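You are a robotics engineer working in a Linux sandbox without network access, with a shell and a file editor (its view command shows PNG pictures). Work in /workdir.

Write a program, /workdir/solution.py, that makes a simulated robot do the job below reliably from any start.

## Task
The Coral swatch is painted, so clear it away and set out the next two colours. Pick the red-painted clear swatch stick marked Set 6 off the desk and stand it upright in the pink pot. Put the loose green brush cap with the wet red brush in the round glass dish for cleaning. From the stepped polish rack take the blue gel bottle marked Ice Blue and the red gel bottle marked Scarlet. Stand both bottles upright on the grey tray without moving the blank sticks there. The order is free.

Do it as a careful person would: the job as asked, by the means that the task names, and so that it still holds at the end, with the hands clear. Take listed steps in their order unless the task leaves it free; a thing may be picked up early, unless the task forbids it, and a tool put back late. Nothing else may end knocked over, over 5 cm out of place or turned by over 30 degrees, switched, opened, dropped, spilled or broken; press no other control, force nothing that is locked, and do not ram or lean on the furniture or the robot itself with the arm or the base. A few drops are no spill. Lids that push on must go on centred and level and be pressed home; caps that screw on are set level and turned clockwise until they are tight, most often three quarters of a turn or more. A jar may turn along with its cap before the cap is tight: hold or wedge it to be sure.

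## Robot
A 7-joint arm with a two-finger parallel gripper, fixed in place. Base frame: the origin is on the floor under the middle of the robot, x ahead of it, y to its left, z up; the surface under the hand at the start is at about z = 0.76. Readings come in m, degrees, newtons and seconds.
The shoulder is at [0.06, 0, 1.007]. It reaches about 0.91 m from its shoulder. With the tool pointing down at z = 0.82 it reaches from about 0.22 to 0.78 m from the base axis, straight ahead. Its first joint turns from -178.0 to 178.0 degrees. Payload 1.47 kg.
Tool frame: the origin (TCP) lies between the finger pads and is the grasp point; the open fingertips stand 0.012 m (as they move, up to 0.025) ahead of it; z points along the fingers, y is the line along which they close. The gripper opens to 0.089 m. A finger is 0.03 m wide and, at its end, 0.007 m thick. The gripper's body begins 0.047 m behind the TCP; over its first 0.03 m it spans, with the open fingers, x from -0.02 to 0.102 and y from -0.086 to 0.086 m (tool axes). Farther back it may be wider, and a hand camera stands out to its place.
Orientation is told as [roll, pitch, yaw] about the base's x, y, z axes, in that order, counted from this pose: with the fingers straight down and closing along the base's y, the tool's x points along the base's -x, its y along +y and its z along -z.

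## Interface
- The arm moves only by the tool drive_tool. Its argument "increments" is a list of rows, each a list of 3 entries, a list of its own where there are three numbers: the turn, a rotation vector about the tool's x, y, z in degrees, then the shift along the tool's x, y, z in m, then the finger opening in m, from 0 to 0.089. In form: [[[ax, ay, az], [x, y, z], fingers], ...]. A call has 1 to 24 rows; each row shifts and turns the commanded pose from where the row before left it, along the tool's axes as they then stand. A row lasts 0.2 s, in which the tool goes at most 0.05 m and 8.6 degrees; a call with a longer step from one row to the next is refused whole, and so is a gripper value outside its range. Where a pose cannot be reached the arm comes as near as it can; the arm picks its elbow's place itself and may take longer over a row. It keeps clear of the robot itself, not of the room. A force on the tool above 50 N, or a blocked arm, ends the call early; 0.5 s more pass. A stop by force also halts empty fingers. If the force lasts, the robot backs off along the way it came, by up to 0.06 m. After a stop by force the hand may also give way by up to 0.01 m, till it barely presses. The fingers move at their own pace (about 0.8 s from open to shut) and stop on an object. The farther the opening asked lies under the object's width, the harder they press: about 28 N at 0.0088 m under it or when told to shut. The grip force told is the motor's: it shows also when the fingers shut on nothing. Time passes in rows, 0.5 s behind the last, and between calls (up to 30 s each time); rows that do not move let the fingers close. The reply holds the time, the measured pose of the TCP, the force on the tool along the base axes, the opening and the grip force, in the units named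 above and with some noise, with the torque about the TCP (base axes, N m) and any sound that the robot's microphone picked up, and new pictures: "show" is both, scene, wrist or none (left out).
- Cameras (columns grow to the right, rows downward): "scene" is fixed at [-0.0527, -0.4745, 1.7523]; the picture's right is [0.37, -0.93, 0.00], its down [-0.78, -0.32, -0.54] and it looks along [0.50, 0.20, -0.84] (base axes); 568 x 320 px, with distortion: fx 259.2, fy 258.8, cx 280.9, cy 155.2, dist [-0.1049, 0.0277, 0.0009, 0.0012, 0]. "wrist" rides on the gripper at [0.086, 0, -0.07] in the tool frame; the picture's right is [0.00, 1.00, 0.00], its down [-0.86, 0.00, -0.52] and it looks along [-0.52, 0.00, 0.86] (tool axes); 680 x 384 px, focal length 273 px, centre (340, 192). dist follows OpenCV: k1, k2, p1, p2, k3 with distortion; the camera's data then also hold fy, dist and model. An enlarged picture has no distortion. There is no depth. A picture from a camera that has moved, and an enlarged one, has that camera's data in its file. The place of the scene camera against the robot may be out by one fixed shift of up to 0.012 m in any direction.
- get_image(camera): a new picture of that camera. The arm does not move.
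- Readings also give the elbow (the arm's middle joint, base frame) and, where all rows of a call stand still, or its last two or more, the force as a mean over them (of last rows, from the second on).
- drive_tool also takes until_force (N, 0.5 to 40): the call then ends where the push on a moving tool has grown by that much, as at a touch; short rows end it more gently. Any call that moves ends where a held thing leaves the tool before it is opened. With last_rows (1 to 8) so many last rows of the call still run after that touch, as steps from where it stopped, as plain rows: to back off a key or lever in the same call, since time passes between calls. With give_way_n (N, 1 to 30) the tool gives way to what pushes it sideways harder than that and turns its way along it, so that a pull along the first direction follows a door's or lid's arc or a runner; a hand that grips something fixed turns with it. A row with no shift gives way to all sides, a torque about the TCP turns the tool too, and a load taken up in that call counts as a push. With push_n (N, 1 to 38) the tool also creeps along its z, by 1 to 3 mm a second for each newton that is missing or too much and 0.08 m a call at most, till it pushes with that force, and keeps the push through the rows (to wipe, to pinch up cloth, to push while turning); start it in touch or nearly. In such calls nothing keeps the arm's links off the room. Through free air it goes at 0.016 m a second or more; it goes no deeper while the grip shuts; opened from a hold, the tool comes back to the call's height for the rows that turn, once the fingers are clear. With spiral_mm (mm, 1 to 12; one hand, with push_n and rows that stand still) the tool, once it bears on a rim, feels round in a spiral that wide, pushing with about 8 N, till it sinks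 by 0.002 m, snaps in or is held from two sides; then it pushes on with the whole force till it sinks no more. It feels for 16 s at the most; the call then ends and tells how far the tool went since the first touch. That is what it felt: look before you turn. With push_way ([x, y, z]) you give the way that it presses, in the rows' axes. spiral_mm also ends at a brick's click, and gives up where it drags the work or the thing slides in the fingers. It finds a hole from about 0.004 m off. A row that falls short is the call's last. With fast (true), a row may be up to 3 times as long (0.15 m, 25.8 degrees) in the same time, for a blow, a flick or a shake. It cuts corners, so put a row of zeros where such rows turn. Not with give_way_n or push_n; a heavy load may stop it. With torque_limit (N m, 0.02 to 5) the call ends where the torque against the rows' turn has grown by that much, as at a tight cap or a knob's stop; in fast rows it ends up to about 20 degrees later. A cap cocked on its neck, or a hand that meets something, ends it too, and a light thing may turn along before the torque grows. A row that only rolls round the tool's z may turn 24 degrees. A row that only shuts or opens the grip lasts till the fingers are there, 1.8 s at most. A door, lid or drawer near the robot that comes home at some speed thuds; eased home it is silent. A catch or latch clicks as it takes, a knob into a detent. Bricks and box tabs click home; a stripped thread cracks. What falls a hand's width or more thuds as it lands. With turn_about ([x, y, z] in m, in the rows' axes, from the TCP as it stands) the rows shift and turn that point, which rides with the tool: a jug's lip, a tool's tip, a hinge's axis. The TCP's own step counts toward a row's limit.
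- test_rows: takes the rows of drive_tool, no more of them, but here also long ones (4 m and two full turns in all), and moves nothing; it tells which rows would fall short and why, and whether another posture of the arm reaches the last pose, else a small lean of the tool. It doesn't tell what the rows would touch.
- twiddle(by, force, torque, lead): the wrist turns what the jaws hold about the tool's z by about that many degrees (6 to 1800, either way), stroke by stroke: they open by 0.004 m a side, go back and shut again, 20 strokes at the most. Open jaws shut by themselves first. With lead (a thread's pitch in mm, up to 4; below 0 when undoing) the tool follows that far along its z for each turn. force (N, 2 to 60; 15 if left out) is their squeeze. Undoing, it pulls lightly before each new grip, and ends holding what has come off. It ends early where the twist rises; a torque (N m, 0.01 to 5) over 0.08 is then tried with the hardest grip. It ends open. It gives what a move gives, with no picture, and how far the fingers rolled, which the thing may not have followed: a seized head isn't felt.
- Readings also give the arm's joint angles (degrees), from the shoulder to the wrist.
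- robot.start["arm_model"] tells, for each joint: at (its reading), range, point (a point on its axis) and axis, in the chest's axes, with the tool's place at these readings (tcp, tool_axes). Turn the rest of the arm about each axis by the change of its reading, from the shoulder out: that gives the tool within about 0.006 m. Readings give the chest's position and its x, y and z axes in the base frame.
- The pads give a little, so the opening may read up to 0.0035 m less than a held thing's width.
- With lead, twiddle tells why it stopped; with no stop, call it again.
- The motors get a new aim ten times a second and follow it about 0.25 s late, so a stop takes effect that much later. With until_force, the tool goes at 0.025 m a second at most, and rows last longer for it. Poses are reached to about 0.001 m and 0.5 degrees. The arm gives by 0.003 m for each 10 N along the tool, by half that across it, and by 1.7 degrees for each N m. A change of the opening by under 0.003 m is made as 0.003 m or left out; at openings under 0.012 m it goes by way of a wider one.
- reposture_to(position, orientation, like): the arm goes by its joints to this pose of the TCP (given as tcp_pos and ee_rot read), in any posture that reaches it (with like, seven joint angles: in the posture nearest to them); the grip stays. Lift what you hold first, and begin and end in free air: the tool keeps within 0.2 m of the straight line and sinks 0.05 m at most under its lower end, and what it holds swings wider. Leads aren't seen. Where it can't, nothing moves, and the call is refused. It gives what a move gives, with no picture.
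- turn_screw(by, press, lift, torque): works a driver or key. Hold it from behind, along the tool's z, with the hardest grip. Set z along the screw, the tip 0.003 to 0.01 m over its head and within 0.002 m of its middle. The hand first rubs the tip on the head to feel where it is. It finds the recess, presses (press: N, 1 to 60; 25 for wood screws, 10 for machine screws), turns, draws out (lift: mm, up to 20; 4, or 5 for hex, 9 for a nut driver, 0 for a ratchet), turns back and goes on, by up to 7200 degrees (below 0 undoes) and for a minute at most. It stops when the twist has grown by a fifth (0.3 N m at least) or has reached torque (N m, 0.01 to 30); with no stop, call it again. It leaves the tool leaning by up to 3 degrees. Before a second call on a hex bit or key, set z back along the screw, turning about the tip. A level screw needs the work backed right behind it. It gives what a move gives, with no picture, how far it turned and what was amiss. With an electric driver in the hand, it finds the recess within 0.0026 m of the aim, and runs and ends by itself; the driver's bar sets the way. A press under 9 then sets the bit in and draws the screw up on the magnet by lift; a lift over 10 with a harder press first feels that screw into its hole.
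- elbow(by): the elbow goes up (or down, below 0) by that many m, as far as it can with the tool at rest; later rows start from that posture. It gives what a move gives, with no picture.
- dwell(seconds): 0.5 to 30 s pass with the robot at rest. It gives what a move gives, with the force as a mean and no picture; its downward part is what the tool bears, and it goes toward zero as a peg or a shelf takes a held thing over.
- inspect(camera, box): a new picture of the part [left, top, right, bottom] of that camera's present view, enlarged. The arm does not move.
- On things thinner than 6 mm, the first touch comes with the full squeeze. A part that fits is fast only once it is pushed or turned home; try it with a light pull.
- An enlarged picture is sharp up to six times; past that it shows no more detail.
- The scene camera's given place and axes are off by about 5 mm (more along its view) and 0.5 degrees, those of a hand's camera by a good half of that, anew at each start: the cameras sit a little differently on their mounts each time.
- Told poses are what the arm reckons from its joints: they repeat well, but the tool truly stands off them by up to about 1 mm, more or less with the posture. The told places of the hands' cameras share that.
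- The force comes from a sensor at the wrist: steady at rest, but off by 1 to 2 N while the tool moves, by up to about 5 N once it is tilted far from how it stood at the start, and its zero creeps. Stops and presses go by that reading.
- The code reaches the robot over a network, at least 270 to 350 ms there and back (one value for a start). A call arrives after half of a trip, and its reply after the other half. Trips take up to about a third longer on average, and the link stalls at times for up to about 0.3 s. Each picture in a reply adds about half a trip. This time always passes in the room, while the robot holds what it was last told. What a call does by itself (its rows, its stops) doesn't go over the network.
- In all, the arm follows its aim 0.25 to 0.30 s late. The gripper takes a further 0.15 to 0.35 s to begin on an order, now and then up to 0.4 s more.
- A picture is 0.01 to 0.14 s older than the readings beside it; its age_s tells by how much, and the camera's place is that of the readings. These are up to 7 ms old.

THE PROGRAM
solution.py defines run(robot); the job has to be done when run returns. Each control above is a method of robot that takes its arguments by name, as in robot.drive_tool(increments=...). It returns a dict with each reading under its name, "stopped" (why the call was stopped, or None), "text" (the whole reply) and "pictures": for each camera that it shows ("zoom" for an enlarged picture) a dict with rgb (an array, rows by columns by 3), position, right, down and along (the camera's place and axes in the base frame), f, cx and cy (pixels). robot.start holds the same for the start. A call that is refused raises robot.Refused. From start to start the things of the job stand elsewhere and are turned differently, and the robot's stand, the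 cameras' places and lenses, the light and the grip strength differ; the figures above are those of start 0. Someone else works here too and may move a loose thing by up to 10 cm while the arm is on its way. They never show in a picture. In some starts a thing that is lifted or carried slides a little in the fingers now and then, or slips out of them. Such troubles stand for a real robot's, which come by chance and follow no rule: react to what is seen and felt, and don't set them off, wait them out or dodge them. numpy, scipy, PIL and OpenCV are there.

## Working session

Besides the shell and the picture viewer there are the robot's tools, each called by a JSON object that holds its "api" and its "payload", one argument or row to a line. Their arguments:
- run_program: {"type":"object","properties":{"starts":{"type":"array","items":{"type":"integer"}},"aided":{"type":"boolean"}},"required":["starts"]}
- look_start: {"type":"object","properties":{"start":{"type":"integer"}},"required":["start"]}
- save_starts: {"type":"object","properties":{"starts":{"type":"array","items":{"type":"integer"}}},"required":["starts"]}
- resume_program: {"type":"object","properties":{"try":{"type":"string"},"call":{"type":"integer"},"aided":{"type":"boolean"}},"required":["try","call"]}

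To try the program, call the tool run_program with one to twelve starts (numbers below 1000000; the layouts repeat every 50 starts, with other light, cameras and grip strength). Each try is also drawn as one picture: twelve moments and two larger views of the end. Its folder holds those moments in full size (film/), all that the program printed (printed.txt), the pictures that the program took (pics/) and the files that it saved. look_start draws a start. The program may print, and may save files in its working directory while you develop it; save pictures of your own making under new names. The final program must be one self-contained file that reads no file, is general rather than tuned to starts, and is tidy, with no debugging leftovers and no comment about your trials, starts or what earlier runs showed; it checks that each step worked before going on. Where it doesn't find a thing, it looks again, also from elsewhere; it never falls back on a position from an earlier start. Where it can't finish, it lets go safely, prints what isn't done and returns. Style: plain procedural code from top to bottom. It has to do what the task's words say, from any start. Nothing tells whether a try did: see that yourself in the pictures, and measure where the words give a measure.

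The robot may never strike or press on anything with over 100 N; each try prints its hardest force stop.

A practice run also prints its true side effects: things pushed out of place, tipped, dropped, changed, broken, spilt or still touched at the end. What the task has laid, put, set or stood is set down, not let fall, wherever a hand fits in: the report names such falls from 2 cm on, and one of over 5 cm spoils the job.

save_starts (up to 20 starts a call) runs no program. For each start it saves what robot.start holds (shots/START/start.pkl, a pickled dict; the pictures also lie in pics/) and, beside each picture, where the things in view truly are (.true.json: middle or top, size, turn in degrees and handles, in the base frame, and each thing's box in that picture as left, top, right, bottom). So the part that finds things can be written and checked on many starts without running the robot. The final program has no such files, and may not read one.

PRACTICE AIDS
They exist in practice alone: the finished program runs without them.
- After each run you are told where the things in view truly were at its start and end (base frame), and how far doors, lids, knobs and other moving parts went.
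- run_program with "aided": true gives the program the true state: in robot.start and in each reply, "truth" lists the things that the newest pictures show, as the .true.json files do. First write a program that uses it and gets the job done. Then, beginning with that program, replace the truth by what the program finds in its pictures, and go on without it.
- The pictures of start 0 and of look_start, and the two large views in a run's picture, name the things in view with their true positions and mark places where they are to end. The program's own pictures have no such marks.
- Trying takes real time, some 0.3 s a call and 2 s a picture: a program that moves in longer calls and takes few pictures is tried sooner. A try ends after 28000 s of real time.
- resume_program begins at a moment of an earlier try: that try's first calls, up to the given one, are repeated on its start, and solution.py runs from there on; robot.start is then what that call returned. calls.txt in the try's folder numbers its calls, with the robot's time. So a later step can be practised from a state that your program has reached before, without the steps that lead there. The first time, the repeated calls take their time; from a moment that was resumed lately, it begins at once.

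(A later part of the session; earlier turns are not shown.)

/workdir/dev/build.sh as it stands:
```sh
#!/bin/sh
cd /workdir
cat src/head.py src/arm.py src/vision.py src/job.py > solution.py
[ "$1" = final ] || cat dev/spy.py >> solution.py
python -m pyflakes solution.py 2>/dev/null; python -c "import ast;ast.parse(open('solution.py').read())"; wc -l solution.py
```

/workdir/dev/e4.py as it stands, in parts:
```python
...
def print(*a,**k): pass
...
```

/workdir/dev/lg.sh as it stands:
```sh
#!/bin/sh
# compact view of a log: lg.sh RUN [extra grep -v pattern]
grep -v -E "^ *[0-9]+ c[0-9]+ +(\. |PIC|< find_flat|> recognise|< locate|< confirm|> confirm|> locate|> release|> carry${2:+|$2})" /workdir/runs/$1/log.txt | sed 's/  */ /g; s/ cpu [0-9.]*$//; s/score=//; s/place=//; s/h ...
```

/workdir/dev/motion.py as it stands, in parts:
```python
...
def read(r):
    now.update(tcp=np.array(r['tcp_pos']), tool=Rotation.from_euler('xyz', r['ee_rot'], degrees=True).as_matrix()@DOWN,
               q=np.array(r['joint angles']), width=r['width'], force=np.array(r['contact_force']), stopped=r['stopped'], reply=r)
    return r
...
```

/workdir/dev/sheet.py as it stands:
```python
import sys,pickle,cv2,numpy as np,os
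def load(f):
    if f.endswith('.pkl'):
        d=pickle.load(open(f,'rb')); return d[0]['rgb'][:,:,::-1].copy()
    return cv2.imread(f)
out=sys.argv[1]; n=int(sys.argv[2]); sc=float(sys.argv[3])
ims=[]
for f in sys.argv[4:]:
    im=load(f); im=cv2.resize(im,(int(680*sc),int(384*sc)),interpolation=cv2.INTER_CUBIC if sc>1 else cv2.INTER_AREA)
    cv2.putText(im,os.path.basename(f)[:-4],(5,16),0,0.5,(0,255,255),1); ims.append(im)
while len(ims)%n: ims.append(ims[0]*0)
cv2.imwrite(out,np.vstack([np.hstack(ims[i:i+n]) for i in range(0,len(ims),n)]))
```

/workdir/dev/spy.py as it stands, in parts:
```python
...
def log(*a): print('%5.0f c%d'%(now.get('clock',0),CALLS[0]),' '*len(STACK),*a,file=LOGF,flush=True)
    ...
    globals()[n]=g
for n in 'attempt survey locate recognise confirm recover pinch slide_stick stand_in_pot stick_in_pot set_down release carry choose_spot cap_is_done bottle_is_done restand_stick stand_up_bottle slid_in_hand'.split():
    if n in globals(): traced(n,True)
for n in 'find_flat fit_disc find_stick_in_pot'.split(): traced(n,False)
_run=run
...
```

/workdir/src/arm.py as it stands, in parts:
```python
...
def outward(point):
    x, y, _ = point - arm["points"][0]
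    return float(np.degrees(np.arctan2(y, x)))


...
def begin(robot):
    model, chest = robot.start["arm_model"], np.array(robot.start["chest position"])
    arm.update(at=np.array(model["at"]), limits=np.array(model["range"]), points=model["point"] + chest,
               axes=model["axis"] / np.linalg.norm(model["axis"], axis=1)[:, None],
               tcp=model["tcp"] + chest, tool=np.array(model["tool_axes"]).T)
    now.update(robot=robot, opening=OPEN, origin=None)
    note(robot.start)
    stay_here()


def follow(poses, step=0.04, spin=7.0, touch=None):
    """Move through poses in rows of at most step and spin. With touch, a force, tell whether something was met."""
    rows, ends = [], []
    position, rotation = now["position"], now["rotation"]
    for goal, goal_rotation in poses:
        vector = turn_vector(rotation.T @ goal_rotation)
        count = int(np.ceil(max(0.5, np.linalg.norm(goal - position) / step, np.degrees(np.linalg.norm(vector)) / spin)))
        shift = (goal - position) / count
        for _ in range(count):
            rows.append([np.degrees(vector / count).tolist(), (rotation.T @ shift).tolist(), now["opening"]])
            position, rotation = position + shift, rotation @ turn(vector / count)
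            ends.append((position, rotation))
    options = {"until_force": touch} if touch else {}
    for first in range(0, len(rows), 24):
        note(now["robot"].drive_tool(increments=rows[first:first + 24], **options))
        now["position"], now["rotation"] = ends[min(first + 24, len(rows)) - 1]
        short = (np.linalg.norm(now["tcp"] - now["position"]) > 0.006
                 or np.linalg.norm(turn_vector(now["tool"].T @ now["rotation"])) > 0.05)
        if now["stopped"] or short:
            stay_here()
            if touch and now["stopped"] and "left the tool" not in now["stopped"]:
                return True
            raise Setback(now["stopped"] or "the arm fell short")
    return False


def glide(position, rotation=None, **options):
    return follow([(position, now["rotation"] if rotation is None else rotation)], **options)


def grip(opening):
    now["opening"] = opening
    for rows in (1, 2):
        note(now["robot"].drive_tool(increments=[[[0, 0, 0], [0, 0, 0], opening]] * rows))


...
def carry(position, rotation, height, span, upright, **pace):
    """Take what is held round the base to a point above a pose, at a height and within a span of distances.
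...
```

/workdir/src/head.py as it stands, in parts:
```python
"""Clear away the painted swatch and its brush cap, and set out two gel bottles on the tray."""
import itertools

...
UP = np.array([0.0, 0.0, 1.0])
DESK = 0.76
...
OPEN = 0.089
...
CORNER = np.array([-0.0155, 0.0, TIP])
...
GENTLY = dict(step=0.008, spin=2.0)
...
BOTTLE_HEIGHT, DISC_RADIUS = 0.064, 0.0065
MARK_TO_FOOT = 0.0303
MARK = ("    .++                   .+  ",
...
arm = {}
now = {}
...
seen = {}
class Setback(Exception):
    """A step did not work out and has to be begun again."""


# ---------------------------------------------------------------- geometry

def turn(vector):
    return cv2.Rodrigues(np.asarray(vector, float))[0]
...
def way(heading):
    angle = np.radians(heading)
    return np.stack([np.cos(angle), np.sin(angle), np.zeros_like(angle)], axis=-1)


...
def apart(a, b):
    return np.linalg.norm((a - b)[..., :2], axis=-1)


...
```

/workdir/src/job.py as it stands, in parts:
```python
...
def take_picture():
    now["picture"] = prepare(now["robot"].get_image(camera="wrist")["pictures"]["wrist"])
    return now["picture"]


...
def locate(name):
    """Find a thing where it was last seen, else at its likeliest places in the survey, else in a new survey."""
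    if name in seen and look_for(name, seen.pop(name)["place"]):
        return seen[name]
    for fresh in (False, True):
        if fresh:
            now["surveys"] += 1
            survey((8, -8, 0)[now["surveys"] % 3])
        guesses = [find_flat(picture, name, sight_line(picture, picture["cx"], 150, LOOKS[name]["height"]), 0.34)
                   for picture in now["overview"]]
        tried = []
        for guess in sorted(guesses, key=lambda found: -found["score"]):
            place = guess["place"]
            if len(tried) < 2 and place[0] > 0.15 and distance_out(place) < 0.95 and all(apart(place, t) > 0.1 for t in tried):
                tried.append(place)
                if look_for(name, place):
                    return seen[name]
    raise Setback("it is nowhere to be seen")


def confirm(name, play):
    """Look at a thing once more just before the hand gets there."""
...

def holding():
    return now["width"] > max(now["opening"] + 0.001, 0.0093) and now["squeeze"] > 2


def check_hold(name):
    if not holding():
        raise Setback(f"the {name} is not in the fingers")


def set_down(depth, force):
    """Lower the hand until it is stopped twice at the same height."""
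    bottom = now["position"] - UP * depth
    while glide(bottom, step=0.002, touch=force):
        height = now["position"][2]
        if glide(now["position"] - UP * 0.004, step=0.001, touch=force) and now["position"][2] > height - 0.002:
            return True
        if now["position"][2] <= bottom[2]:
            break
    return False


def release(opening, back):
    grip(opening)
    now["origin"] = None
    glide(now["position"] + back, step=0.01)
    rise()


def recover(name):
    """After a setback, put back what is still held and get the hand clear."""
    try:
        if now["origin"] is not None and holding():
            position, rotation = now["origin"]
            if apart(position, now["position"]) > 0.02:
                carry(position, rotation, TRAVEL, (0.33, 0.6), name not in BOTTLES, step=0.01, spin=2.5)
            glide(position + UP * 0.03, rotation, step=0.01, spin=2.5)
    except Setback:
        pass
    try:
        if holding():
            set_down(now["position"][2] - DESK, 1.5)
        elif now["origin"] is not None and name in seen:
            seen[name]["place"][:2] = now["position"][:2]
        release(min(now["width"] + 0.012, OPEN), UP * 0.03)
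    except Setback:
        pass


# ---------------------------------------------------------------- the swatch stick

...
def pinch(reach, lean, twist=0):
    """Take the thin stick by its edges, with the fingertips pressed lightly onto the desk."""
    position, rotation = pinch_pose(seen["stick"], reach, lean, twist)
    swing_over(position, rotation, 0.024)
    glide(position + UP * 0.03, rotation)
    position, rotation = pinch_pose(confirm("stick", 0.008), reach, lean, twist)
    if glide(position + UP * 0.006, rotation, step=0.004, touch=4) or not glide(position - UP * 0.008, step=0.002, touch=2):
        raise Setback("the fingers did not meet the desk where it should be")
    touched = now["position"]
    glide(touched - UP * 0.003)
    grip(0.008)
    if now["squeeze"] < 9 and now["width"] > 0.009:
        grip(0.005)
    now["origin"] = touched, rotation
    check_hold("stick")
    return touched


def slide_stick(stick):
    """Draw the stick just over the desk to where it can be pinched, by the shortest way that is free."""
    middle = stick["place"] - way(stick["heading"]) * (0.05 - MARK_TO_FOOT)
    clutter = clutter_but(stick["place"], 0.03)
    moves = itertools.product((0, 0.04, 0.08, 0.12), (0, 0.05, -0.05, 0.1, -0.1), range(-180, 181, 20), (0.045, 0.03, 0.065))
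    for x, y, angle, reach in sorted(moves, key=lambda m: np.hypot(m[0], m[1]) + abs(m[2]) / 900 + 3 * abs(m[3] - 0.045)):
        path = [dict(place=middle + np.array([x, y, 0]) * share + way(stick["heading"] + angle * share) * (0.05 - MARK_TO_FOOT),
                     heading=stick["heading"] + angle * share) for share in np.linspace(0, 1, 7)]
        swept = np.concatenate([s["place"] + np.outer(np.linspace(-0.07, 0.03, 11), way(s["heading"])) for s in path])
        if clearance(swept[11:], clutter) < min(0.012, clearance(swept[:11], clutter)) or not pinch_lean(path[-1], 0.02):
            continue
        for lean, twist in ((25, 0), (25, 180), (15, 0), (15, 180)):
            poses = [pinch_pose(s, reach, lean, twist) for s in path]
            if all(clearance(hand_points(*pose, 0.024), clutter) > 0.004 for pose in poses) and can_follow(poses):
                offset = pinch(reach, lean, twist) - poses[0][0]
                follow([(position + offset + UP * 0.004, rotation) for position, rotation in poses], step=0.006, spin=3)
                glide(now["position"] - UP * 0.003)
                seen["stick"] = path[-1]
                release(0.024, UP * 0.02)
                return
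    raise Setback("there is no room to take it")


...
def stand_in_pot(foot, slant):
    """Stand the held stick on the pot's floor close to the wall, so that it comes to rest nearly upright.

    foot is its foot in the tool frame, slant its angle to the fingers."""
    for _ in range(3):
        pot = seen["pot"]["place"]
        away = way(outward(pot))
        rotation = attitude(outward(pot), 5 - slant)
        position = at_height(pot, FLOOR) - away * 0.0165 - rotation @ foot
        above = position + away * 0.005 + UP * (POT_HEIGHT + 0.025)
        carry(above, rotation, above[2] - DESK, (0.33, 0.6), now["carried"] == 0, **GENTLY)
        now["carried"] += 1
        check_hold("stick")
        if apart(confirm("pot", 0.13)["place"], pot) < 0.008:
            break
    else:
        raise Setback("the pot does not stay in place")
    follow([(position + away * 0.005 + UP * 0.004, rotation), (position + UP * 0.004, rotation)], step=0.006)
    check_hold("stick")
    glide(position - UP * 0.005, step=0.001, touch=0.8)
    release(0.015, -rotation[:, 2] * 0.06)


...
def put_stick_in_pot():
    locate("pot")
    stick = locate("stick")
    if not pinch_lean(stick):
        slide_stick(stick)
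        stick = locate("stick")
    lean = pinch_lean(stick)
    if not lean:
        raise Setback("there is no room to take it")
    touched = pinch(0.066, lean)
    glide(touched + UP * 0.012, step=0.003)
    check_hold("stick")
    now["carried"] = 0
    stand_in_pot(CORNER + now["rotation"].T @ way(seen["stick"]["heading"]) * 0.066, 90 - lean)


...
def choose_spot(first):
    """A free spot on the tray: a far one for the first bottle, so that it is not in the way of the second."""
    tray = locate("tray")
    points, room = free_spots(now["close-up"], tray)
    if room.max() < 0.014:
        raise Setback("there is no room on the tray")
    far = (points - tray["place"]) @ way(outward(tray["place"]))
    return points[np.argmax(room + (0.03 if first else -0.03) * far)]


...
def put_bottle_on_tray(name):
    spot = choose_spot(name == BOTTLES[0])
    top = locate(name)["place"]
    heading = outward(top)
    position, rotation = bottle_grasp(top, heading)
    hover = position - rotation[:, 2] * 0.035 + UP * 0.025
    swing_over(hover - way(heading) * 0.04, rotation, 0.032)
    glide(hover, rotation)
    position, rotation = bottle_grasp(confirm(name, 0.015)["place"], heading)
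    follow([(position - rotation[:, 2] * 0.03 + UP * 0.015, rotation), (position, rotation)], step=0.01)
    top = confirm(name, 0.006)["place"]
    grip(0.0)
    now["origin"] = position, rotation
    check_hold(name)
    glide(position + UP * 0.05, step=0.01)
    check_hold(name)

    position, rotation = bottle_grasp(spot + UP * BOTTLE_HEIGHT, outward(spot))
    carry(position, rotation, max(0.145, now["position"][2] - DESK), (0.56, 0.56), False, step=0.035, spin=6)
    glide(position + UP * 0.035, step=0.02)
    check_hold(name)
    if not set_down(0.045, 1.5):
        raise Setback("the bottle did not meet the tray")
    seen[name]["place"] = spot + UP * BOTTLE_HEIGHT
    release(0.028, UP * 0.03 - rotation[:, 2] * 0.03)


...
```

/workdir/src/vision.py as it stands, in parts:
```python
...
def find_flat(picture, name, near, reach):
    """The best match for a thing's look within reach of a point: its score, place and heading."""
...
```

{"api": "resume_program", "payload": {
  "try": "022_start52",
  "call": 46,
  "aided": true
}}

```text
start 52: the program ran to its end; ended at 707 s after 287 calls; force stops 0; side effects: none; picture: runs/025_start52/film.png
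truly, at the start (base frame, m): swatch stick middle [0.361, -0.22, 0.762], turned -22.0 degrees; brush pot middle [0.35, -0.04, 0.798], turned 111.0 degrees; swatch tray top [0.58, -0.595, 0.763], turned -90.0 degrees; gel polish bottle middle [0.908, 0.138, 0.817], turned -106.0 degrees; brush cap middle [0.566, -0.336, 0.768], turned 16.0 degrees; glass dish middle [0.403, -0.383, 0.775], turned 176.0 degrees; gel polish bottle middle [0.515, -0.191, 0.78], turned -37.0 degrees; marker cap middle [0.517, -0.112, 0.766], turned 17.0 degrees; marker pen middle [0.501, -0.061, 0.766], turned 17.0 degrees; gel polish box lid middle [0.614, -0.058, 0.779], turned to -0.0 degrees (shut 0.0, open 150.0); gel polish box middle [0.616, -0.057, 0.769], turned -72.0 degrees; ten second key middle [0.751, -0.161, 0.851], slid to -0.0 (shut 0.0, open 0.002)
truly, at the end (base frame, m): swatch stick middle [0.349, -0.243, 0.761], turned -47.0 degrees; brush pot middle [0.35, -0.04, 0.798], turned 111.0 degrees; swatch tray top [0.58, -0.595, 0.763], turned -90.0 degrees; glass dish middle [0.403, -0.383, 0.775], turned 176.0 degrees; gel polish bottle middle [0.515, -0.191, 0.78], turned -37.0 degrees; marker pen middle [0.501, -0.061, 0.766], turned 17.0 degrees; business card middle [0.667, -0.346, 0.76], turned -120.0 degrees; brush cap middle [0.646, -0.421, 0.794], turned -89.0 degrees; gel polish box lid middle [0.614, -0.058, 0.779], turned to -0.0 degrees (shut 0.0, open 150.0); base coat bottle middle [0.646, -0.421, 0.78], turned -89.0 degrees; brush cap middle [0.673, -0.419, 0.794], turned 3.0 degrees; top coat bottle middle [0.673, -0.419, 0.78], turned 3.0 degrees; business card middle [0.72, -0.378, 0.76], turned -138.0 degrees; swatch stick middle [0.555,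 -0.597, 0.765], turned 86.0 degrees; oil brush cap middle [0.754, -0.353, 0.803], turned -70.0 degrees; swatch tray middle [0.58, -0.595, 0.764], turned -90.0 degrees
truly, parts that move: gel polish box lid turns from 0 (shut) to 150 (open) degrees: -0 at the start, -0 to -0 on the way, -0 at the end; ten second key slides from 0 (shut) to 2 (open) mm: -0 at the start, -0 to -0 on the way, -0 at the end
t 707.1 pics 32 cpu 2
```

```bash
cd /workdir && grep RES runs/025_start52/log.txt | sed 's/  */ /g'
```

```text
 90 c14 RES (52, 0.066, 0.0015, 0.01) flip 0 w 0.0104 5.3 z 0.0005 t 2 DROP stopped in row 5: 
 152 c41 RES (52, 0.066, 0.0015, 0.01) flip 0 w 0.0104 0.6 z 0.0004 t 48 held tilt 0 in hand [-4. -0. 39.]
 215 c68 RES (52, 0.066, 0.0015, 0.0096) flip 0 w 0.0104 3.8 z 0.0004 t 49 held tilt 0 in hand [-3. 0. 39.]
 279 c95 RES (52, 0.066, 0.0015, 0.0096) flip 0 w 0.0104 1.1 z 0.0007 t 50 held tilt 0 in hand [-4. -1. 38.]
 336 c120 RES (52, 0.066, 0.003, 0.0098) flip 0 w 0.0104 0.1 z 0.0006 t 42 held tilt 0 in hand [-4. -0. 38.]
 400 c147 RES (52, 0.066, 0.003, 0.0098) flip 0 w 0.0104 5.5 z 0.0005 t 50 held tilt 2 in hand [-5. -2. 39.]
 464 c174 RES (52, 0.066, 0.0015, 0.0103) flip 0 w 0.0104 8.4 z 0.0004 t 49 held tilt 0 in hand [-4. -1. 38.]
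 522 c199 RES (52, 0.066, 0.0015, 0.0103) flip 0 w 0.0104 1.1 z 0.0002 t 43 held tilt 0 in hand [-4. -1. 39.]
 546 c214 RES (52, 0.066, 0.0015, 0.008) flip 0 w 0.0104 18.1 z 0.0004 t 10 DROP stopped in row 4: 
 583 c232 RES (52, 0.066, 0.0015, 0.008) flip 0 w 0.0104 18.3 z 0.0004 t 23 DROP stopped in row 24:
 646 c259 RES (52, 0.066, 0.0005, 0.0096) flip 179 w 0.0104 0.3 z 0.0008 t 49 held tilt 179 in hand [-5. -0. 38.]
 703 c284 RES (52, 0.066, 0.0005, 0.0096) flip 179 w 0.0104 3.8 z 0.0004 t 43 held tilt 178 in hand [-5. -1. 38.]
```

```bash
cd /workdir && python - <<'E'
import re
out=[];cur=[]
for l in open('runs/025_start52/log.txt'):
    m=re.search(r' w ([\d.]+) ([\d.]+)',l)
    if 'RES' in l: print(l.split('RES')[1][:32],' '.join(cur)); cur=[]
    elif m and ' . ' in l and float(m[1])<0.015: cur.append('%.1f/%s'%(float(m[1])*1000,m[2]))
E
for r in 009_start10 017_start10 017_start60 010_start55 010_start57 011_start53; do echo $r; grep -o -E "w 0.0(0|10)[0-9]* [0-9.]+" runs/$r/log.txt | head -14 | tr '\n' ';'; echo; done
```

```text
 (52, 0.066, 0.0015, 0.01) flip  10.4/5.0 10.4/5.3 13.3/0.0
 (52, 0.066, 0.0015, 0.01) flip  10.4/0.6 10.4/0.6 10.4/0.5 10.4/0.2 10.4/0.9 10.4/0.1 10.4/0.6 10.4/0.1 10.4/0.5 10.4/0.5 10.4/0.2 10.4/0.8 10.4/0.4 10.4/0.2 10.4/0.1 10.4/0.2
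 (52, 0.066, 0.0015, 0.0096) fli 10.4/2.9 10.4/3.8 10.4/3.8 10.4/2.8 10.4/3.6 10.4/3.8 10.4/3.6 10.4/3.3 10.4/3.9 10.4/3.4 10.4/3.2 10.4/3.2 10.4/3.3 10.4/3.4 10.4/3.2 10.4/3.5
 (52, 0.066, 0.0015, 0.0096) fli 10.4/1.1 10.4/1.1 10.4/0.5 10.4/1.3 10.4/0.4 10.4/1.1 10.4/1.0 10.4/0.8 10.4/0.5 10.4/0.7 10.4/0.9 10.4/0.6 10.4/0.6 10.4/1.1 10.4/0.9 10.4/0.9
 (52, 0.066, 0.003, 0.0098) flip 12.0/2.5 10.4/0.1 10.4/0.8 10.4/1.1 10.4/0.9 10.4/0.9 10.4/1.1 10.4/1.3 10.4/0.6 10.4/1.0 10.4/1.2 10.4/0.9 10.4/0.8 10.4/1.1
 (52, 0.066, 0.003, 0.0098) flip 10.4/5.4 10.4/5.5 10.4/5.0 10.4/5.5 10.4/4.7 10.4/5.3 10.4/4.2 10.4/5.1 10.4/4.6 10.4/4.7 10.4/4.9 10.0/4.1 10.0/4.0 10.0/4.2 10.0/3.8 10.0/4.3
 (52, 0.066, 0.0015, 0.0103) fli 10.8/2.5 10.4/8.4 10.4/8.5 10.4/8.9 10.4/8.9 10.4/8.6 10.4/8.4 10.4/8.3 10.4/8.3 10.4/8.0 10.4/8.9 10.4/8.9 10.4/8.3 10.4/8.6 10.4/8.8 10.4/8.5
 (52, 0.066, 0.0015, 0.0103) fli 10.4/1.2 10.4/1.1 10.4/0.3 10.4/0.4 10.4/0.6 10.4/0.7 10.4/0.5 10.4/0.4 10.4/0.4 10.4/1.7 10.4/0.8 10.4/1.1 10.4/0.7 10.4/0.6
 (52, 0.066, 0.0015, 0.008) flip 10.4/17.8 10.4/18.1 10.4/18.1 10.4/17.8 8.5/0.1
 (52, 0.066, 0.0015, 0.008) flip 10.0/18.3 10.4/18.3 10.4/18.3 10.0/17.6 10.0/17.8 10.4/18.5 10.0/18.1 3.6/0.1
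 (52, 0.066, 0.0005, 0.0096) fli 10.4/0.8 10.4/0.3 10.4/0.6 10.4/0.3 10.4/0.4 10.4/0.3 10.4/0.3 10.4/0.2 10.4/0.9 10.4/0.5 10.4/0.4 10.4/1.0 10.4/0.4 10.4/0.3 10.4/0.2 10.4/0.2
 (52, 0.066, 0.0005, 0.0096) fli 10.4/3.5 10.4/3.8 10.4/3.5 10.4/4.3 10.4/3.8 10.4/3.4 10.4/3.0 10.4/4.0 10.4/3.5 10.4/4.0 10.4/4.4 10.4/3.7 10.4/3.0 10.4/3.6
009_start10
w 0.0101 10.6;w 0.0101 9.9;w 0.0101 9.8;w 0.0101 10.0;w 0.0101 9.8;w 0.0101 9.7;w 0.0101 10.2;w 0.0101 9.8;
017_start10
w 0.0104 2.9;w 0.0104 4.0;w 0.0104 3.4;w 0.0091 1.5;w 0.0091 1.7;w 0.008 0.0;w 0.0104 3.7;w 0.0104 3.2;w 0.0104 3.0;w 0.0104 3.1;w 0.0104 3.1;w 0.0104 2.5;w 0.0104 4.4;w 0.0104 4.8;
017_start60
w 0.0105 17.9;w 0.0105 18.5;w 0.0105 18.2;w 0.0105 18.1;w 0.0105 18.4;w 0.0105 18.7;w 0.0105 18.8;w 0.0105 18.7;w 0.0105 18.6;w 0.0105 18.0;w 0.0105 18.5;w 0.0105 17.8;w 0.0105 18.7;w 0.0105 18.6;
010_start55

010_start57

011_start53
w 0.0096 18.2;w 0.0096 17.8;w 0.0096 18.4;w 0.0096 17.6;w 0.0096 18.5;w 0.0096 18.2;w 0.0096 18.1;w 0.0096 18.5;
```

```bash
cd /workdir
awk '$1>=293 && $1<=420' runs/022_start52/log.txt | grep -E "find_flat pic stick|PIC" | grep -v -E "survey|0\.34 =" | sed 's/  */ /g' | cut -c1-150; ls runs/022_start52/p04[0-2]*.png
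```

```text
 293 c170 PIC p036_stick_locate_rec
 293 c171 PIC p037_stick_locate_rec_z
 298 c175 PIC p038_stick_locate_rec
 298 c175 < find_flat pic stick [ 0.3823 -0.0444 0.761 ] 0.15 = {score=0.3052 place=[ 0.343 -0.0422 0.761 ] heading=266.9} cpu 0.4
 304 c180 PIC p039_stick_locate_rec
 304 c180 < find_flat pic stick [ 0.3823 -0.0444 0.761 ] 0.15 = {score=0.3104 place=[ 0.4821 -0.0994 0.761 ] heading=299.6} cpu 0.5
 318 c185 PIC p040_stick_locate_rec
 318 c185 < find_flat pic stick [ 0.3425 -0.213 0.761 ] 0.15 = {score=0.2024 place=[ 0.3418 -0.093 0.761 ] heading=41} cpu 0.4
 324 c190 PIC p041_stick_locate_rec
 324 c190 < find_flat pic stick [ 0.3425 -0.213 0.761 ] 0.15 = {score=0.2771 place=[ 0.3483 -0.0651 0.761 ] heading=347.5} cpu 0.5
 332 c195 PIC p042_stick_locate_rec
 332 c195 < find_flat pic stick [ 0.7119 -0.0471 0.761 ] 0.15 = {score=0.5472 place=[ 0.6149 -0.0415 0.761 ] heading=14.6} cpu 0.4
 332 c196 PIC p043_stick_locate_rec_z
 332 c196 < find_flat pic stick [ 0.6149 -0.0415 0.761 ] 0.008 = {score=0.5249 place=[ 0.618 -0.0415 0.761 ] heading=194.4} cpu 0.1
 339 c201 PIC p044_stick_locate_rec
 339 c201 < find_flat pic stick [ 0.7119 -0.0471 0.761 ] 0.15 = {score=0.545 place=[ 0.609 -0.0434 0.761 ] heading=13.8} cpu 0.4
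 339 c202 PIC p045_stick_locate_rec_z
 339 c202 < find_flat pic stick [ 0.609 -0.0434 0.761 ] 0.008 = {score=0.5164 place=[ 0.6112 -0.0436 0.761 ] heading=23.1} cpu 0.1
 397 c237 PIC p056_stick_locate_rec
 397 c237 < find_flat pic stick [ 0.4844 -0.0966 0.761 ] 0.15 = {score=0.5367 place=[ 0.5203 -0.2128 0.761 ] heading=275.6} cpu 0.5
 397 c238 PIC p057_stick_locate_rec_z
 397 c238 < find_flat pic stick [ 0.5203 -0.2128 0.761 ] 0.008 = {score=0.4574 place=[ 0.5235 -0.21 0.761 ] heading=307.4} cpu 0.1
 404 c243 PIC p058_stick_locate_rec
 404 c243 < find_flat pic stick [ 0.4844 -0.0966 0.761 ] 0.15 = {score=0.5294 place=[ 0.5074 -0.2155 0.761 ] heading=250.6} cpu 0.4
 404 c244 PIC p059_stick_locate_rec_z
 404 c244 < find_flat pic stick [ 0.5074 -0.2155 0.761 ] 0.008 = {score=0.4302 place=[ 0.5115 -0.2144 0.761 ] heading=286.6} cpu 0.1
 411 c249 PIC p060_stick_locate_rec
 411 c249 < find_flat pic stick [ 0.7231 -0.2264 0.761 ] 0.15 = {score=0.4322 place=[ 0.6476 -0.105 0.761 ] heading=7.8} cpu 0.5
 411 c250 PIC p061_stick_locate_rec_z
 411 c250 < find_flat pic stick [ 0.6476 -0.105 0.761 ] 0.008 = {score=0.4224 place=[ 0.6398 -0.105 0.761 ] heading=11.4} cpu 0.2
 419 c255 PIC p062_stick_locate_rec
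 419 c255 < find_flat pic stick [ 0.7231 -0.2264 0.761 ] 0.15 = {score=0.177 place=[ 0.672 -0.1462 0.761 ] heading=57} cpu 0.5
runs/022_start52/p040_stick_locate_rec.png
runs/022_start52/p041_stick_locate_rec.png
runs/022_start52/p042_stick_locate_rec.png
```

```bash
cd /workdir && python dev/sheet.py pics/s.png 2 1 runs/022_start52/p038*.png runs/022_start52/p056*.png
```

```text
(no output)
```

View /workdir/pics/s.png

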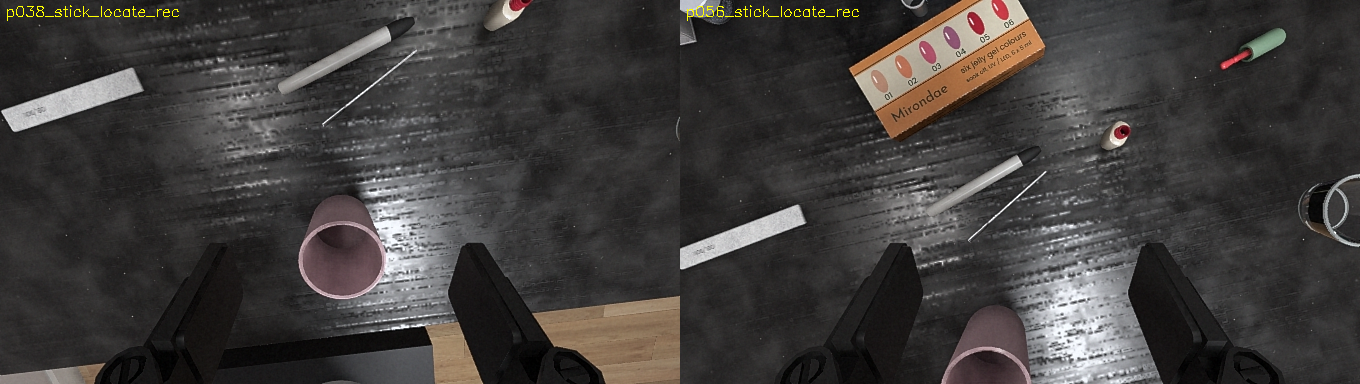

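```bash
cd /workdir && python - <<'E'
j=open('src/job.py').read()
a=j.index('def holding():'); b=j.index('def set_down')
j=j[:a]+'''def holding():
    return now["width"] > now["opening"] + 0.004


def check_hold(name):
    if not holding():
        raise Setback(f"the {name} is not in the fingers")


def as_when_taken(picture):
    """A picture as if the hand still stood where it took what it holds."""
    position, rotation = now["origin"]
    back = rotation @ now["tool"].T
    axes = {key: back @ picture[key] for key in ("right", "down", "along")}
    return dict(picture, position=position + back @ (picture["position"] - now["tcp"]), **axes)


'''+j[b:]
a=j.index('def recover(name):'); b=j.index('# ---------------------------------------------------------------- the swatch stick')
j=j[:a]+'''def recover(name):
    """After a setback, put back what may still be held and get the hand clear."""
    if now["origin"] is not None and (now["lost"] or not (name == "stick" or holding())):
        now["origin"], seen[name]["place"][:2] = None, now["position"][:2]
    if now["origin"] is not None:
        position, rotation = now["origin"]
        with contextlib.suppress(Setback):
            if apart(position, now["position"]) > 0.02:
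                carry(position, rotation, max(0.17, now["position"][2] - DESK), (0.33, 0.56), name == "stick", **GENTLY)
            glide(position + UP * 0.03, rotation, **GENTLY)
        with contextlib.suppress(Setback):
            set_down(now["position"][2] - DESK, 1.5)
    with contextlib.suppress(Setback):
        release(min(now["width"] + 0.012, OPEN), UP * 0.03)


'''+j[b:]
a=j.index('    touched = now["position"]\n'); b=j.index('def slide_stick')
j=j[:a]+'''    now["origin"] = touched, _ = now["position"], rotation
    opening = STICK_WIDTH - 0.0002
    for _ in range(8):
        glide(touched - UP * 0.0015)
        grip(opening)
        glide(touched + UP * 0.001)
        if 0.5 < now["squeeze"] < 4.5:
            break
        opening += 0.0002 if now["squeeze"] > 0.5 else -0.0003
    return touched


def foot_in_hand(picture):
    """The held stick's foot in the tool frame."""
    found = find_flat(as_when_taken(picture), "stick", seen["stick"]["place"], 0.012)
    if found["score"] < 0.55:
        raise Setback("the stick is not in the fingers as it was taken")
    position, rotation = now["origin"]
    return (found["place"] + way(found["heading"]) * MARK_TO_FOOT - position) @ rotation


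'''+j[b:]
j=j.replace('''    """Take the thin stick by its edges, with the fingertips pressed lightly onto the desk."""''','''    """Take the thin stick by its edges with the fingertips on the desk; a hard squeeze would press it out of them."""''')
j=j.replace("""offset + UP * 0.004, rotation) for""","""offset + UP * 0.004, rotation) for""")
j=j.replace('''        now["carried"] += 1
        check_hold("stick")
        if apart(confirm("pot", 0.13)["place"], pot) < 0.008:
            break
''','''        now["carried"] += 1
        moved = apart(confirm("pot", 0.13)["place"], pot)
        if moved < 0.008 and np.linalg.norm(foot_in_hand(now["picture"]) - foot) < 0.004:
            break
        foot = foot_in_hand(now["picture"])
''')
j=j.replace('''step=0.006)
    check_hold("stick")
    glide(position - UP * 0.005, step=0.001, touch=0.8)''','''step=0.006)
    glide(position - UP * 0.005, step=0.001, touch=0.8)''')
j=j.replace('''    glide(touched + UP * 0.012, step=0.003)
    check_hold("stick")
    now["carried"] = 0
    stand_in_pot(CORNER + now["rotation"].T @ way(seen["stick"]["heading"]) * 0.066, 90 - lean)
''','''    glide(touched + UP * 0.036, step=0.004)
    now["carried"] = 0
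    stand_in_pot(foot_in_hand(take_picture()), 90 - lean)
''')
j=j.replace('''    far = (points - tray["place"]) @ way(outward(tray["place"]))
    return points[np.argmax(room + (0.03 if first else -0.03) * far)]
''','''    far = (points - tray["place"]) @ way(outward(tray["place"]))
    return points[np.argmax(room + np.clip((0.08 if first else -0.08) * far, -0.003, 0.003))]
''')
j=j.replace('''    glide(position + UP * 0.05, step=0.01)
    check_hold(name)
''','''    glide(position + UP * 0.07, step=0.01)
    check_hold(name)
''')
j=j.replace('''    now["origin"] = None
    glide(now["position"] + back''','''    now.update(origin=None, lost=False)
    glide(now["position"] + back''')
open('src/job.py','w').write(j)
h=open('src/head.py').read()
h=h.replace("import itertools","import contextlib\nimport itertools").replace("MARK_TO_FOOT = 0.0303","STICK_WIDTH, MARK_TO_FOOT = 0.01, 0.0303")
open('src/head.py','w').write(h)
a=open('src/arm.py').read()
a=a.replace('''            if touch and now["stopped"] and "left the tool" not in now["stopped"]:
''','''            now["lost"] = "left the tool" in (now["stopped"] or "")
            if touch and now["stopped"] and not now["lost"]:
''').replace("opening=OPEN, origin=None)","opening=OPEN, origin=None, lost=False)")
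open('src/arm.py','w').write(a)
s=open('dev/spy.py').read()
s=s.replace("stand_in_pot stick_in_pot","stand_in_pot foot_in_hand stick_in_pot")
s=s.replace("for n in 'find_flat fit_disc","for n in 'find_flat fit_disc")
open('dev/spy.py','w').write(s)
E
dev/build.sh
```

```text
1065 solution.py
```

{"api": "run_program", "payload": {
  "starts": [52],
  "aided": true
}}

```text
start 52: the program ran to its end; ended at 909 s after 598 calls; force stops 0; side effects: shade blue tipped; picture: runs/026_start52/film.png
truly, at the start (base frame, m): swatch stick middle [0.361, -0.22, 0.762], turned -22.0 degrees; brush pot middle [0.35, -0.04, 0.798], turned 111.0 degrees; swatch tray top [0.58, -0.595, 0.763], turned -90.0 degrees; gel polish bottle middle [0.908, 0.138, 0.817], turned -106.0 degrees; brush cap middle [0.566, -0.336, 0.768], turned 16.0 degrees; glass dish middle [0.403, -0.383, 0.775], turned 176.0 degrees; gel polish bottle middle [0.515, -0.191, 0.78], turned -37.0 degrees; marker cap middle [0.517, -0.112, 0.766], turned 17.0 degrees; marker pen middle [0.501, -0.061, 0.766], turned 17.0 degrees; gel polish box lid middle [0.614, -0.058, 0.779], turned to -0.0 degrees (shut 0.0, open 150.0); gel polish box middle [0.616, -0.057, 0.769], turned -72.0 degrees; ten second key middle [0.751, -0.161, 0.851], slid to -0.0 (shut 0.0, open 0.002)
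truly, at the end (base frame, m): gel polish bottle middle [0.838, 0.205, 0.774], turned -179.0 degrees; swatch tray top [0.58, -0.595, 0.763], turned -90.0 degrees; gel polish bottle middle [0.531, -0.569, 0.783], turned -165.0 degrees; brush cap middle [0.406, -0.387, 0.782], turned 43.0 degrees; glass dish middle [0.404, -0.385, 0.775], turned 177.0 degrees; brush cap middle [0.531, -0.569, 0.797], turned -165.0 degrees; swatch stick middle [0.555, -0.597, 0.765], turned 86.0 degrees; swatch stick middle [0.582, -0.595, 0.765], turned 91.0 degrees; swatch tray middle [0.58, -0.595, 0.764], turned -90.0 degrees; swatch stick middle [0.609, -0.597, 0.765], turned 88.0 degrees; swatch stick middle [0.636, -0.595, 0.765], turned 93.0 degrees; brush cap middle [0.646, -0.421, 0.794], turned -89.0 degrees; brush cap middle [0.673, -0.419, 0.794], turned 3.0 degrees; cleanser pump middle [0.799, -0.58, 0.888], slid to -0.0 (shut 0.0, open 0.012); base coat bottle middle [0.646, -0.421, 0.78], turned -89.0 degrees; top coat bottle middle [0.673, -0.419, 0.78], turned 3.0 degrees
truly, parts that move: gel polish box lid turns from 0 (shut) to 150 (open) degrees: -0 at the start, -0 to -0 on the way, -0 at the end; ten second key slides from 0 (shut) to 2 (open) mm: -0 at the start, -0 to -0 on the way, -0 at the end; nail tip case lid turns from 0 (shut) to 115 (open) degrees: -0 at the start, -0 to -0 on the way, -0 at the end; thirty second key slides from 0 (shut) to 2 (open) mm: -0 at the start, -0 to -0 on the way, -0 at the end; sixty second key slides from 0 (shut) to 2 (open) mm: -0 at the start, -0 to -0 on the way, -0 at the end; low heat key slides from 0 (shut) to 2 (open) mm: -0 at the start, -0 to -0 on the way, -0 at the end; cleanser pump slides from 0 (shut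) to 12 (open) mm: -0 at the start, -0 to -0 on the way, -0 at the end
Setback with the blue: stopped in row 8: the held thing left the tool; the commanded pose is now the measured one.
Setback with the blue: it is nowhere to be seen.
Setback with the blue: it is nowhere to be seen.
Setback with the blue: it is nowhere to be seen.
Setback with the blue: it is nowhere to be seen.
Setback with the blue: it is nowhere to be seen.
Not done: the Ice Blue bottle is not on the tray.
t 909.0 pics 178 cpu 52
```

```bash
cd /workdir && dev/lg.sh 026_start52 'fit_disc|< fit_disc' | head -40; grep -E " \. .* w 0.0(0|10)" runs/026_start52/log.txt | grep -o -E "w 0.0[0-9]* [0-9.]+" | tr '\n' ';'; grep -A1 "> foot_in" runs/026_start52/log.txt | grep find_flat | cut -c1-200
```

```text
 0 c0 > survey 0
 47 c35 < recognise = {0.516 [ 0.4034 -0.3847 0.791 ] h0} TRUE [0.403, -0.383, 0.775] yaw 176.0 tilt 0
 47 c35 > attempt stick fn fn
 54 c41 < recognise = {0.6787 [ 0.3498 -0.0402 0.835 ] h0} TRUE [0.35, -0.04, 0.798] yaw 111.0 tilt 0
 68 c46 < recognise = {0.9574 [ 0.3428 -0.2129 0.761 ] h157.9} TRUE [0.361, -0.22, 0.762] yaw -22.0 tilt 0
 68 c46 > pinch 0.066 52
 81 c54 < recognise = {0.9429 [ 0.3415 -0.2116 0.761 ] h157.8} TRUE [0.361, -0.22, 0.762] yaw -22.0 tilt 0
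 107 c72 < pinch = [ 0.3839 -0.2292 0.7884]
 110 c74 INHAND swatch stick [-5. -1. 37.] tilt 0 w 0.0104
 110 c74 > foot_in_hand pic
 110 c74 < foot_in_hand = [ 0.0261 -0.0011 0.0779]
 110 c74 > stand_in_pot [ 0.0261 -0.0011 0.0779] 38
 148 c82 INHAND swatch stick [-5. 0. 36.] tilt 85 w 0.0104
 148 c83 < recognise = {0.6517 [ 0.3485 -0.0393 0.835 ] h0} TRUE [0.35, -0.04, 0.798] yaw 111.0 tilt 0
 148 c83 > foot_in_hand pic
 148 c83 < foot_in_hand = [0.0245 0.0001 0.0759]
 164 c89 > stick_in_pot
 171 c96 < recognise = {0.6753 [ 0.3494 -0.04 0.835 ] h0} TRUE [0.35, -0.04, 0.798] yaw 111.0 tilt 0
 171 c97 < find_stick_in_pot pic [ 0.3494 -0.04 0.835 ] = {0.8946 h156.7 lean=13.84 foot=[ 0.339 -0.0412 0.764 ] up=[-0.2197 0.0948 0.971 ]} TRUE [0.329, -0.036, 0.813] y
 171 c97 < stick_in_pot = {0.8946 h156.7 lean=13.84 foot=[ 0.339 -0.0412 0.764 ] up=[-0.2197 0.0948 0.971 ]}
 171 c97 < attempt = True
 171 c97 > attempt cap fn fn
 180 c103 < recognise = {0.5202 [ 0.4033 -0.3845 0.791 ] h0} TRUE [0.403, -0.383, 0.775] yaw 176.0 tilt 0
 193 c109 < recognise = {0.9082 [ 0.5705 -0.349 0.768 ] h107.1} TRUE [0.566, -0.336, 0.768] yaw 16.0 tilt 90
 204 c117 < recognise = {0.828 [ 0.5681 -0.3442 0.768 ] h106.5} TRUE [0.566, -0.336, 0.768] yaw 16.0 tilt 90
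 216 c123 INHAND brush cap [-14. 0. 20.] tilt 51 w 0.0152
 216 c124 < recognise = {0.5118 [ 0.4033 -0.3845 0.791 ] h0} TRUE [0.403, -0.383, 0.775] yaw 176.0 tilt 0
 232 c130 > cap_is_done
 239 c137 < recognise = {0.4795 [ 0.4036 -0.3857 0.791 ] h0} TRUE [0.404, -0.385, 0.775] yaw 177.0 tilt 0
 239 c137 < cap_is_done = True
 239 c137 < attempt = True
 239 c137 > attempt blue fn fn
 239 c137 > choose_spot True
 249 c143 < recognise = {0.8802 [ 0.581 -0.5968 0.764 ] h0} TRUE [0.58, -0.595, 0.764] yaw -90.0 tilt 0
 249 c143 < choose_spot = [ 0.531 -0.5603 0.764 ]
 258 c149 < recognise = {0.778 [0.84 0.18 0.8332] h0} TRUE [0.84, 0.179, 0.785] yaw -121.0 tilt 0
 270 c156 < recognise = {0.7544 [0.8397 0.1795 0.8307] h0} TRUE [0.84, 0.179, 0.785] yaw -121.0 tilt 0
 273 c159 < recognise = {0.7525 [0.8397 0.1798 0.8305] h0} TRUE [0.84, 0.179, 0.785] yaw -121.0 tilt 0
 280 c162 > recover blue
 285 c166 > choose_spot True
w 0.0104 7.4;w 0.0104 8.4;w 0.0104 8.2;w 0.0104 8.2;w 0.0104 7.9;w 0.0104 8.3;w 0.0104 7.7;w 0.0104 0.8;w 0.0104 0.9;w 0.0104 0.4;w 0.0104 0.4;w 0.0104 0.9;w 0.0104 0.7;w 0.0104 0.7;w 0.0104 0.2;w 0.0104 0.6;w 0.0104 0.6;w 0.0104 0.7;w 0.0104 0.5;w 0.0104 0.7;w 0.0104 0.8;w 0.0104 0.9;w 0.0104 0.4;  110 c74    < find_flat pic stick [ 0.3415 -0.2116  0.761 ] 0.012 = {score=0.9212 place=[ 0.34   -0.2121  0.761 ] heading=158.5}  cpu 0.1
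  148 c83     < find_flat pic stick [ 0.3415 -0.2116  0.761 ] 0.012 = {score=0.8648 place=[ 0.3428 -0.2119  0.761 ] heading=158.5}  cpu 0.1
```

```bash
cd /workdir && grep -E "^ *[0-9]+ c(15[7-9]|16[0-6]) +(\.|PIC)" runs/026_start52/log.txt | sed 's/  */ /g' | cut -c1-150; ls runs/026_start52/p04[0-9]*.png | sed 's/.*\///' | tr '\n' ' '; python dev/sheet.py pics/s.png 2 1 runs/026_start52/p039*.png runs/026_start52/p04[3-5]*.png
```

```text
 273 c157 . drive 7 [0.8296 0.1762 0.828 ] q [ -17. 64. 38. 73. -117. 13. 83.] F [0.2, -0.4, -0.1] w 0.0324 0.1 
 273 c158 PIC p040_blue_confirm_rec
 273 c159 PIC p041_blue_confirm_rec_z
 276 c160 . drive 1 [0.8294 0.1761 0.827 ] q [ -17. 64. 38. 73. -117. 13. 83.] F [0.0, -0.2, -0.3] w 0.0152 27.1 
 277 c161 . drive 2 [0.8294 0.1761 0.827 ] q [ -17. 64. 38. 73. -117. 13. 83.] F [0.0, -0.2, -0.5] w 0.0152 26.8 
 280 c162 . drive 8 [0.83 0.176 0.8975] q [ -18. 56. 40. 77. -101. 13. 71.] F [0.4, -0.3, -0.5] w 0.0 19.1 stopped in row 8: the held thing left the t
 281 c163 . drive 1 [0.8301 0.1764 0.8978] q [ -18. 56. 40. 77. -101. 13. 71.] F [0.0, -0.1, -0.7] w 0.012 0.1 
 282 c164 . drive 2 [0.8301 0.1764 0.8977] q [ -18. 56. 40. 77. -101. 13. 71.] F [0.0, -0.1, -0.5] w 0.012 0.1 
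 284 c165 . drive 4 [0.83 0.1768 0.9275] q [-19. 54. 41. 78. -94. 14. 65.] F [0.1, -0.4, 0.0] w 0.012 0.0 
 285 c166 . drive 2 [0.8303 0.1759 0.9798] q [-22. 50. 46. 79. -83. 18. 54.] F [-0.1, -0.3, -0.6] w 0.012 0.0 
p040_blue_confirm_rec.png p041_blue_confirm_rec_z.png p042_choose_spot_locate_rec.png p043_choose_spot_locate_rec_z.png p044_blue_locate_rec.png p045_blue_locate_rec_z.png p046_blue_locate_rec.png p047_blue_locate_rec_z.png p048_blue_locate_rec.png p049_blue_locate_rec_z.png 
```

View /workdir/pics/s.png

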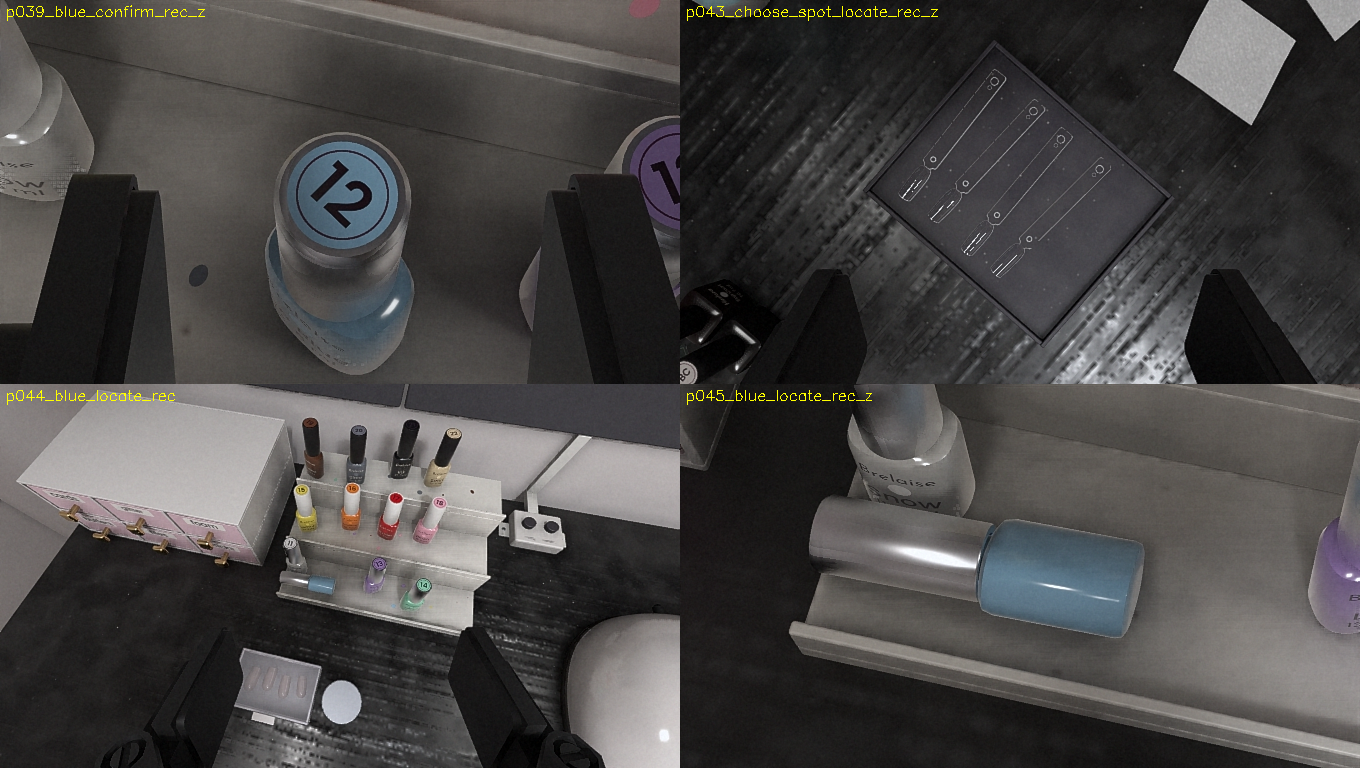

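```bash
cd /workdir
python - <<'E'
j=open('src/job.py').read()
j=j.replace('''    raise Setback("it is nowhere to be seen")''','''    raise Missing(f"the {name} is nowhere to be seen")''')
j=j.replace('''            recover(name)
    return False
''','''            recover(name)
            if isinstance(setback, Missing):
                break
    return False
''')
open('src/job.py','w').write(j)
h=open('src/head.py').read()
h=h.replace('''begun again."""
''','''begun again."""


class Missing(Setback):
    """A thing was not found although the whole desk was searched anew."""
''')
open('src/head.py','w').write(h)
E
dev/build.sh
```

```text
1071 solution.py
```

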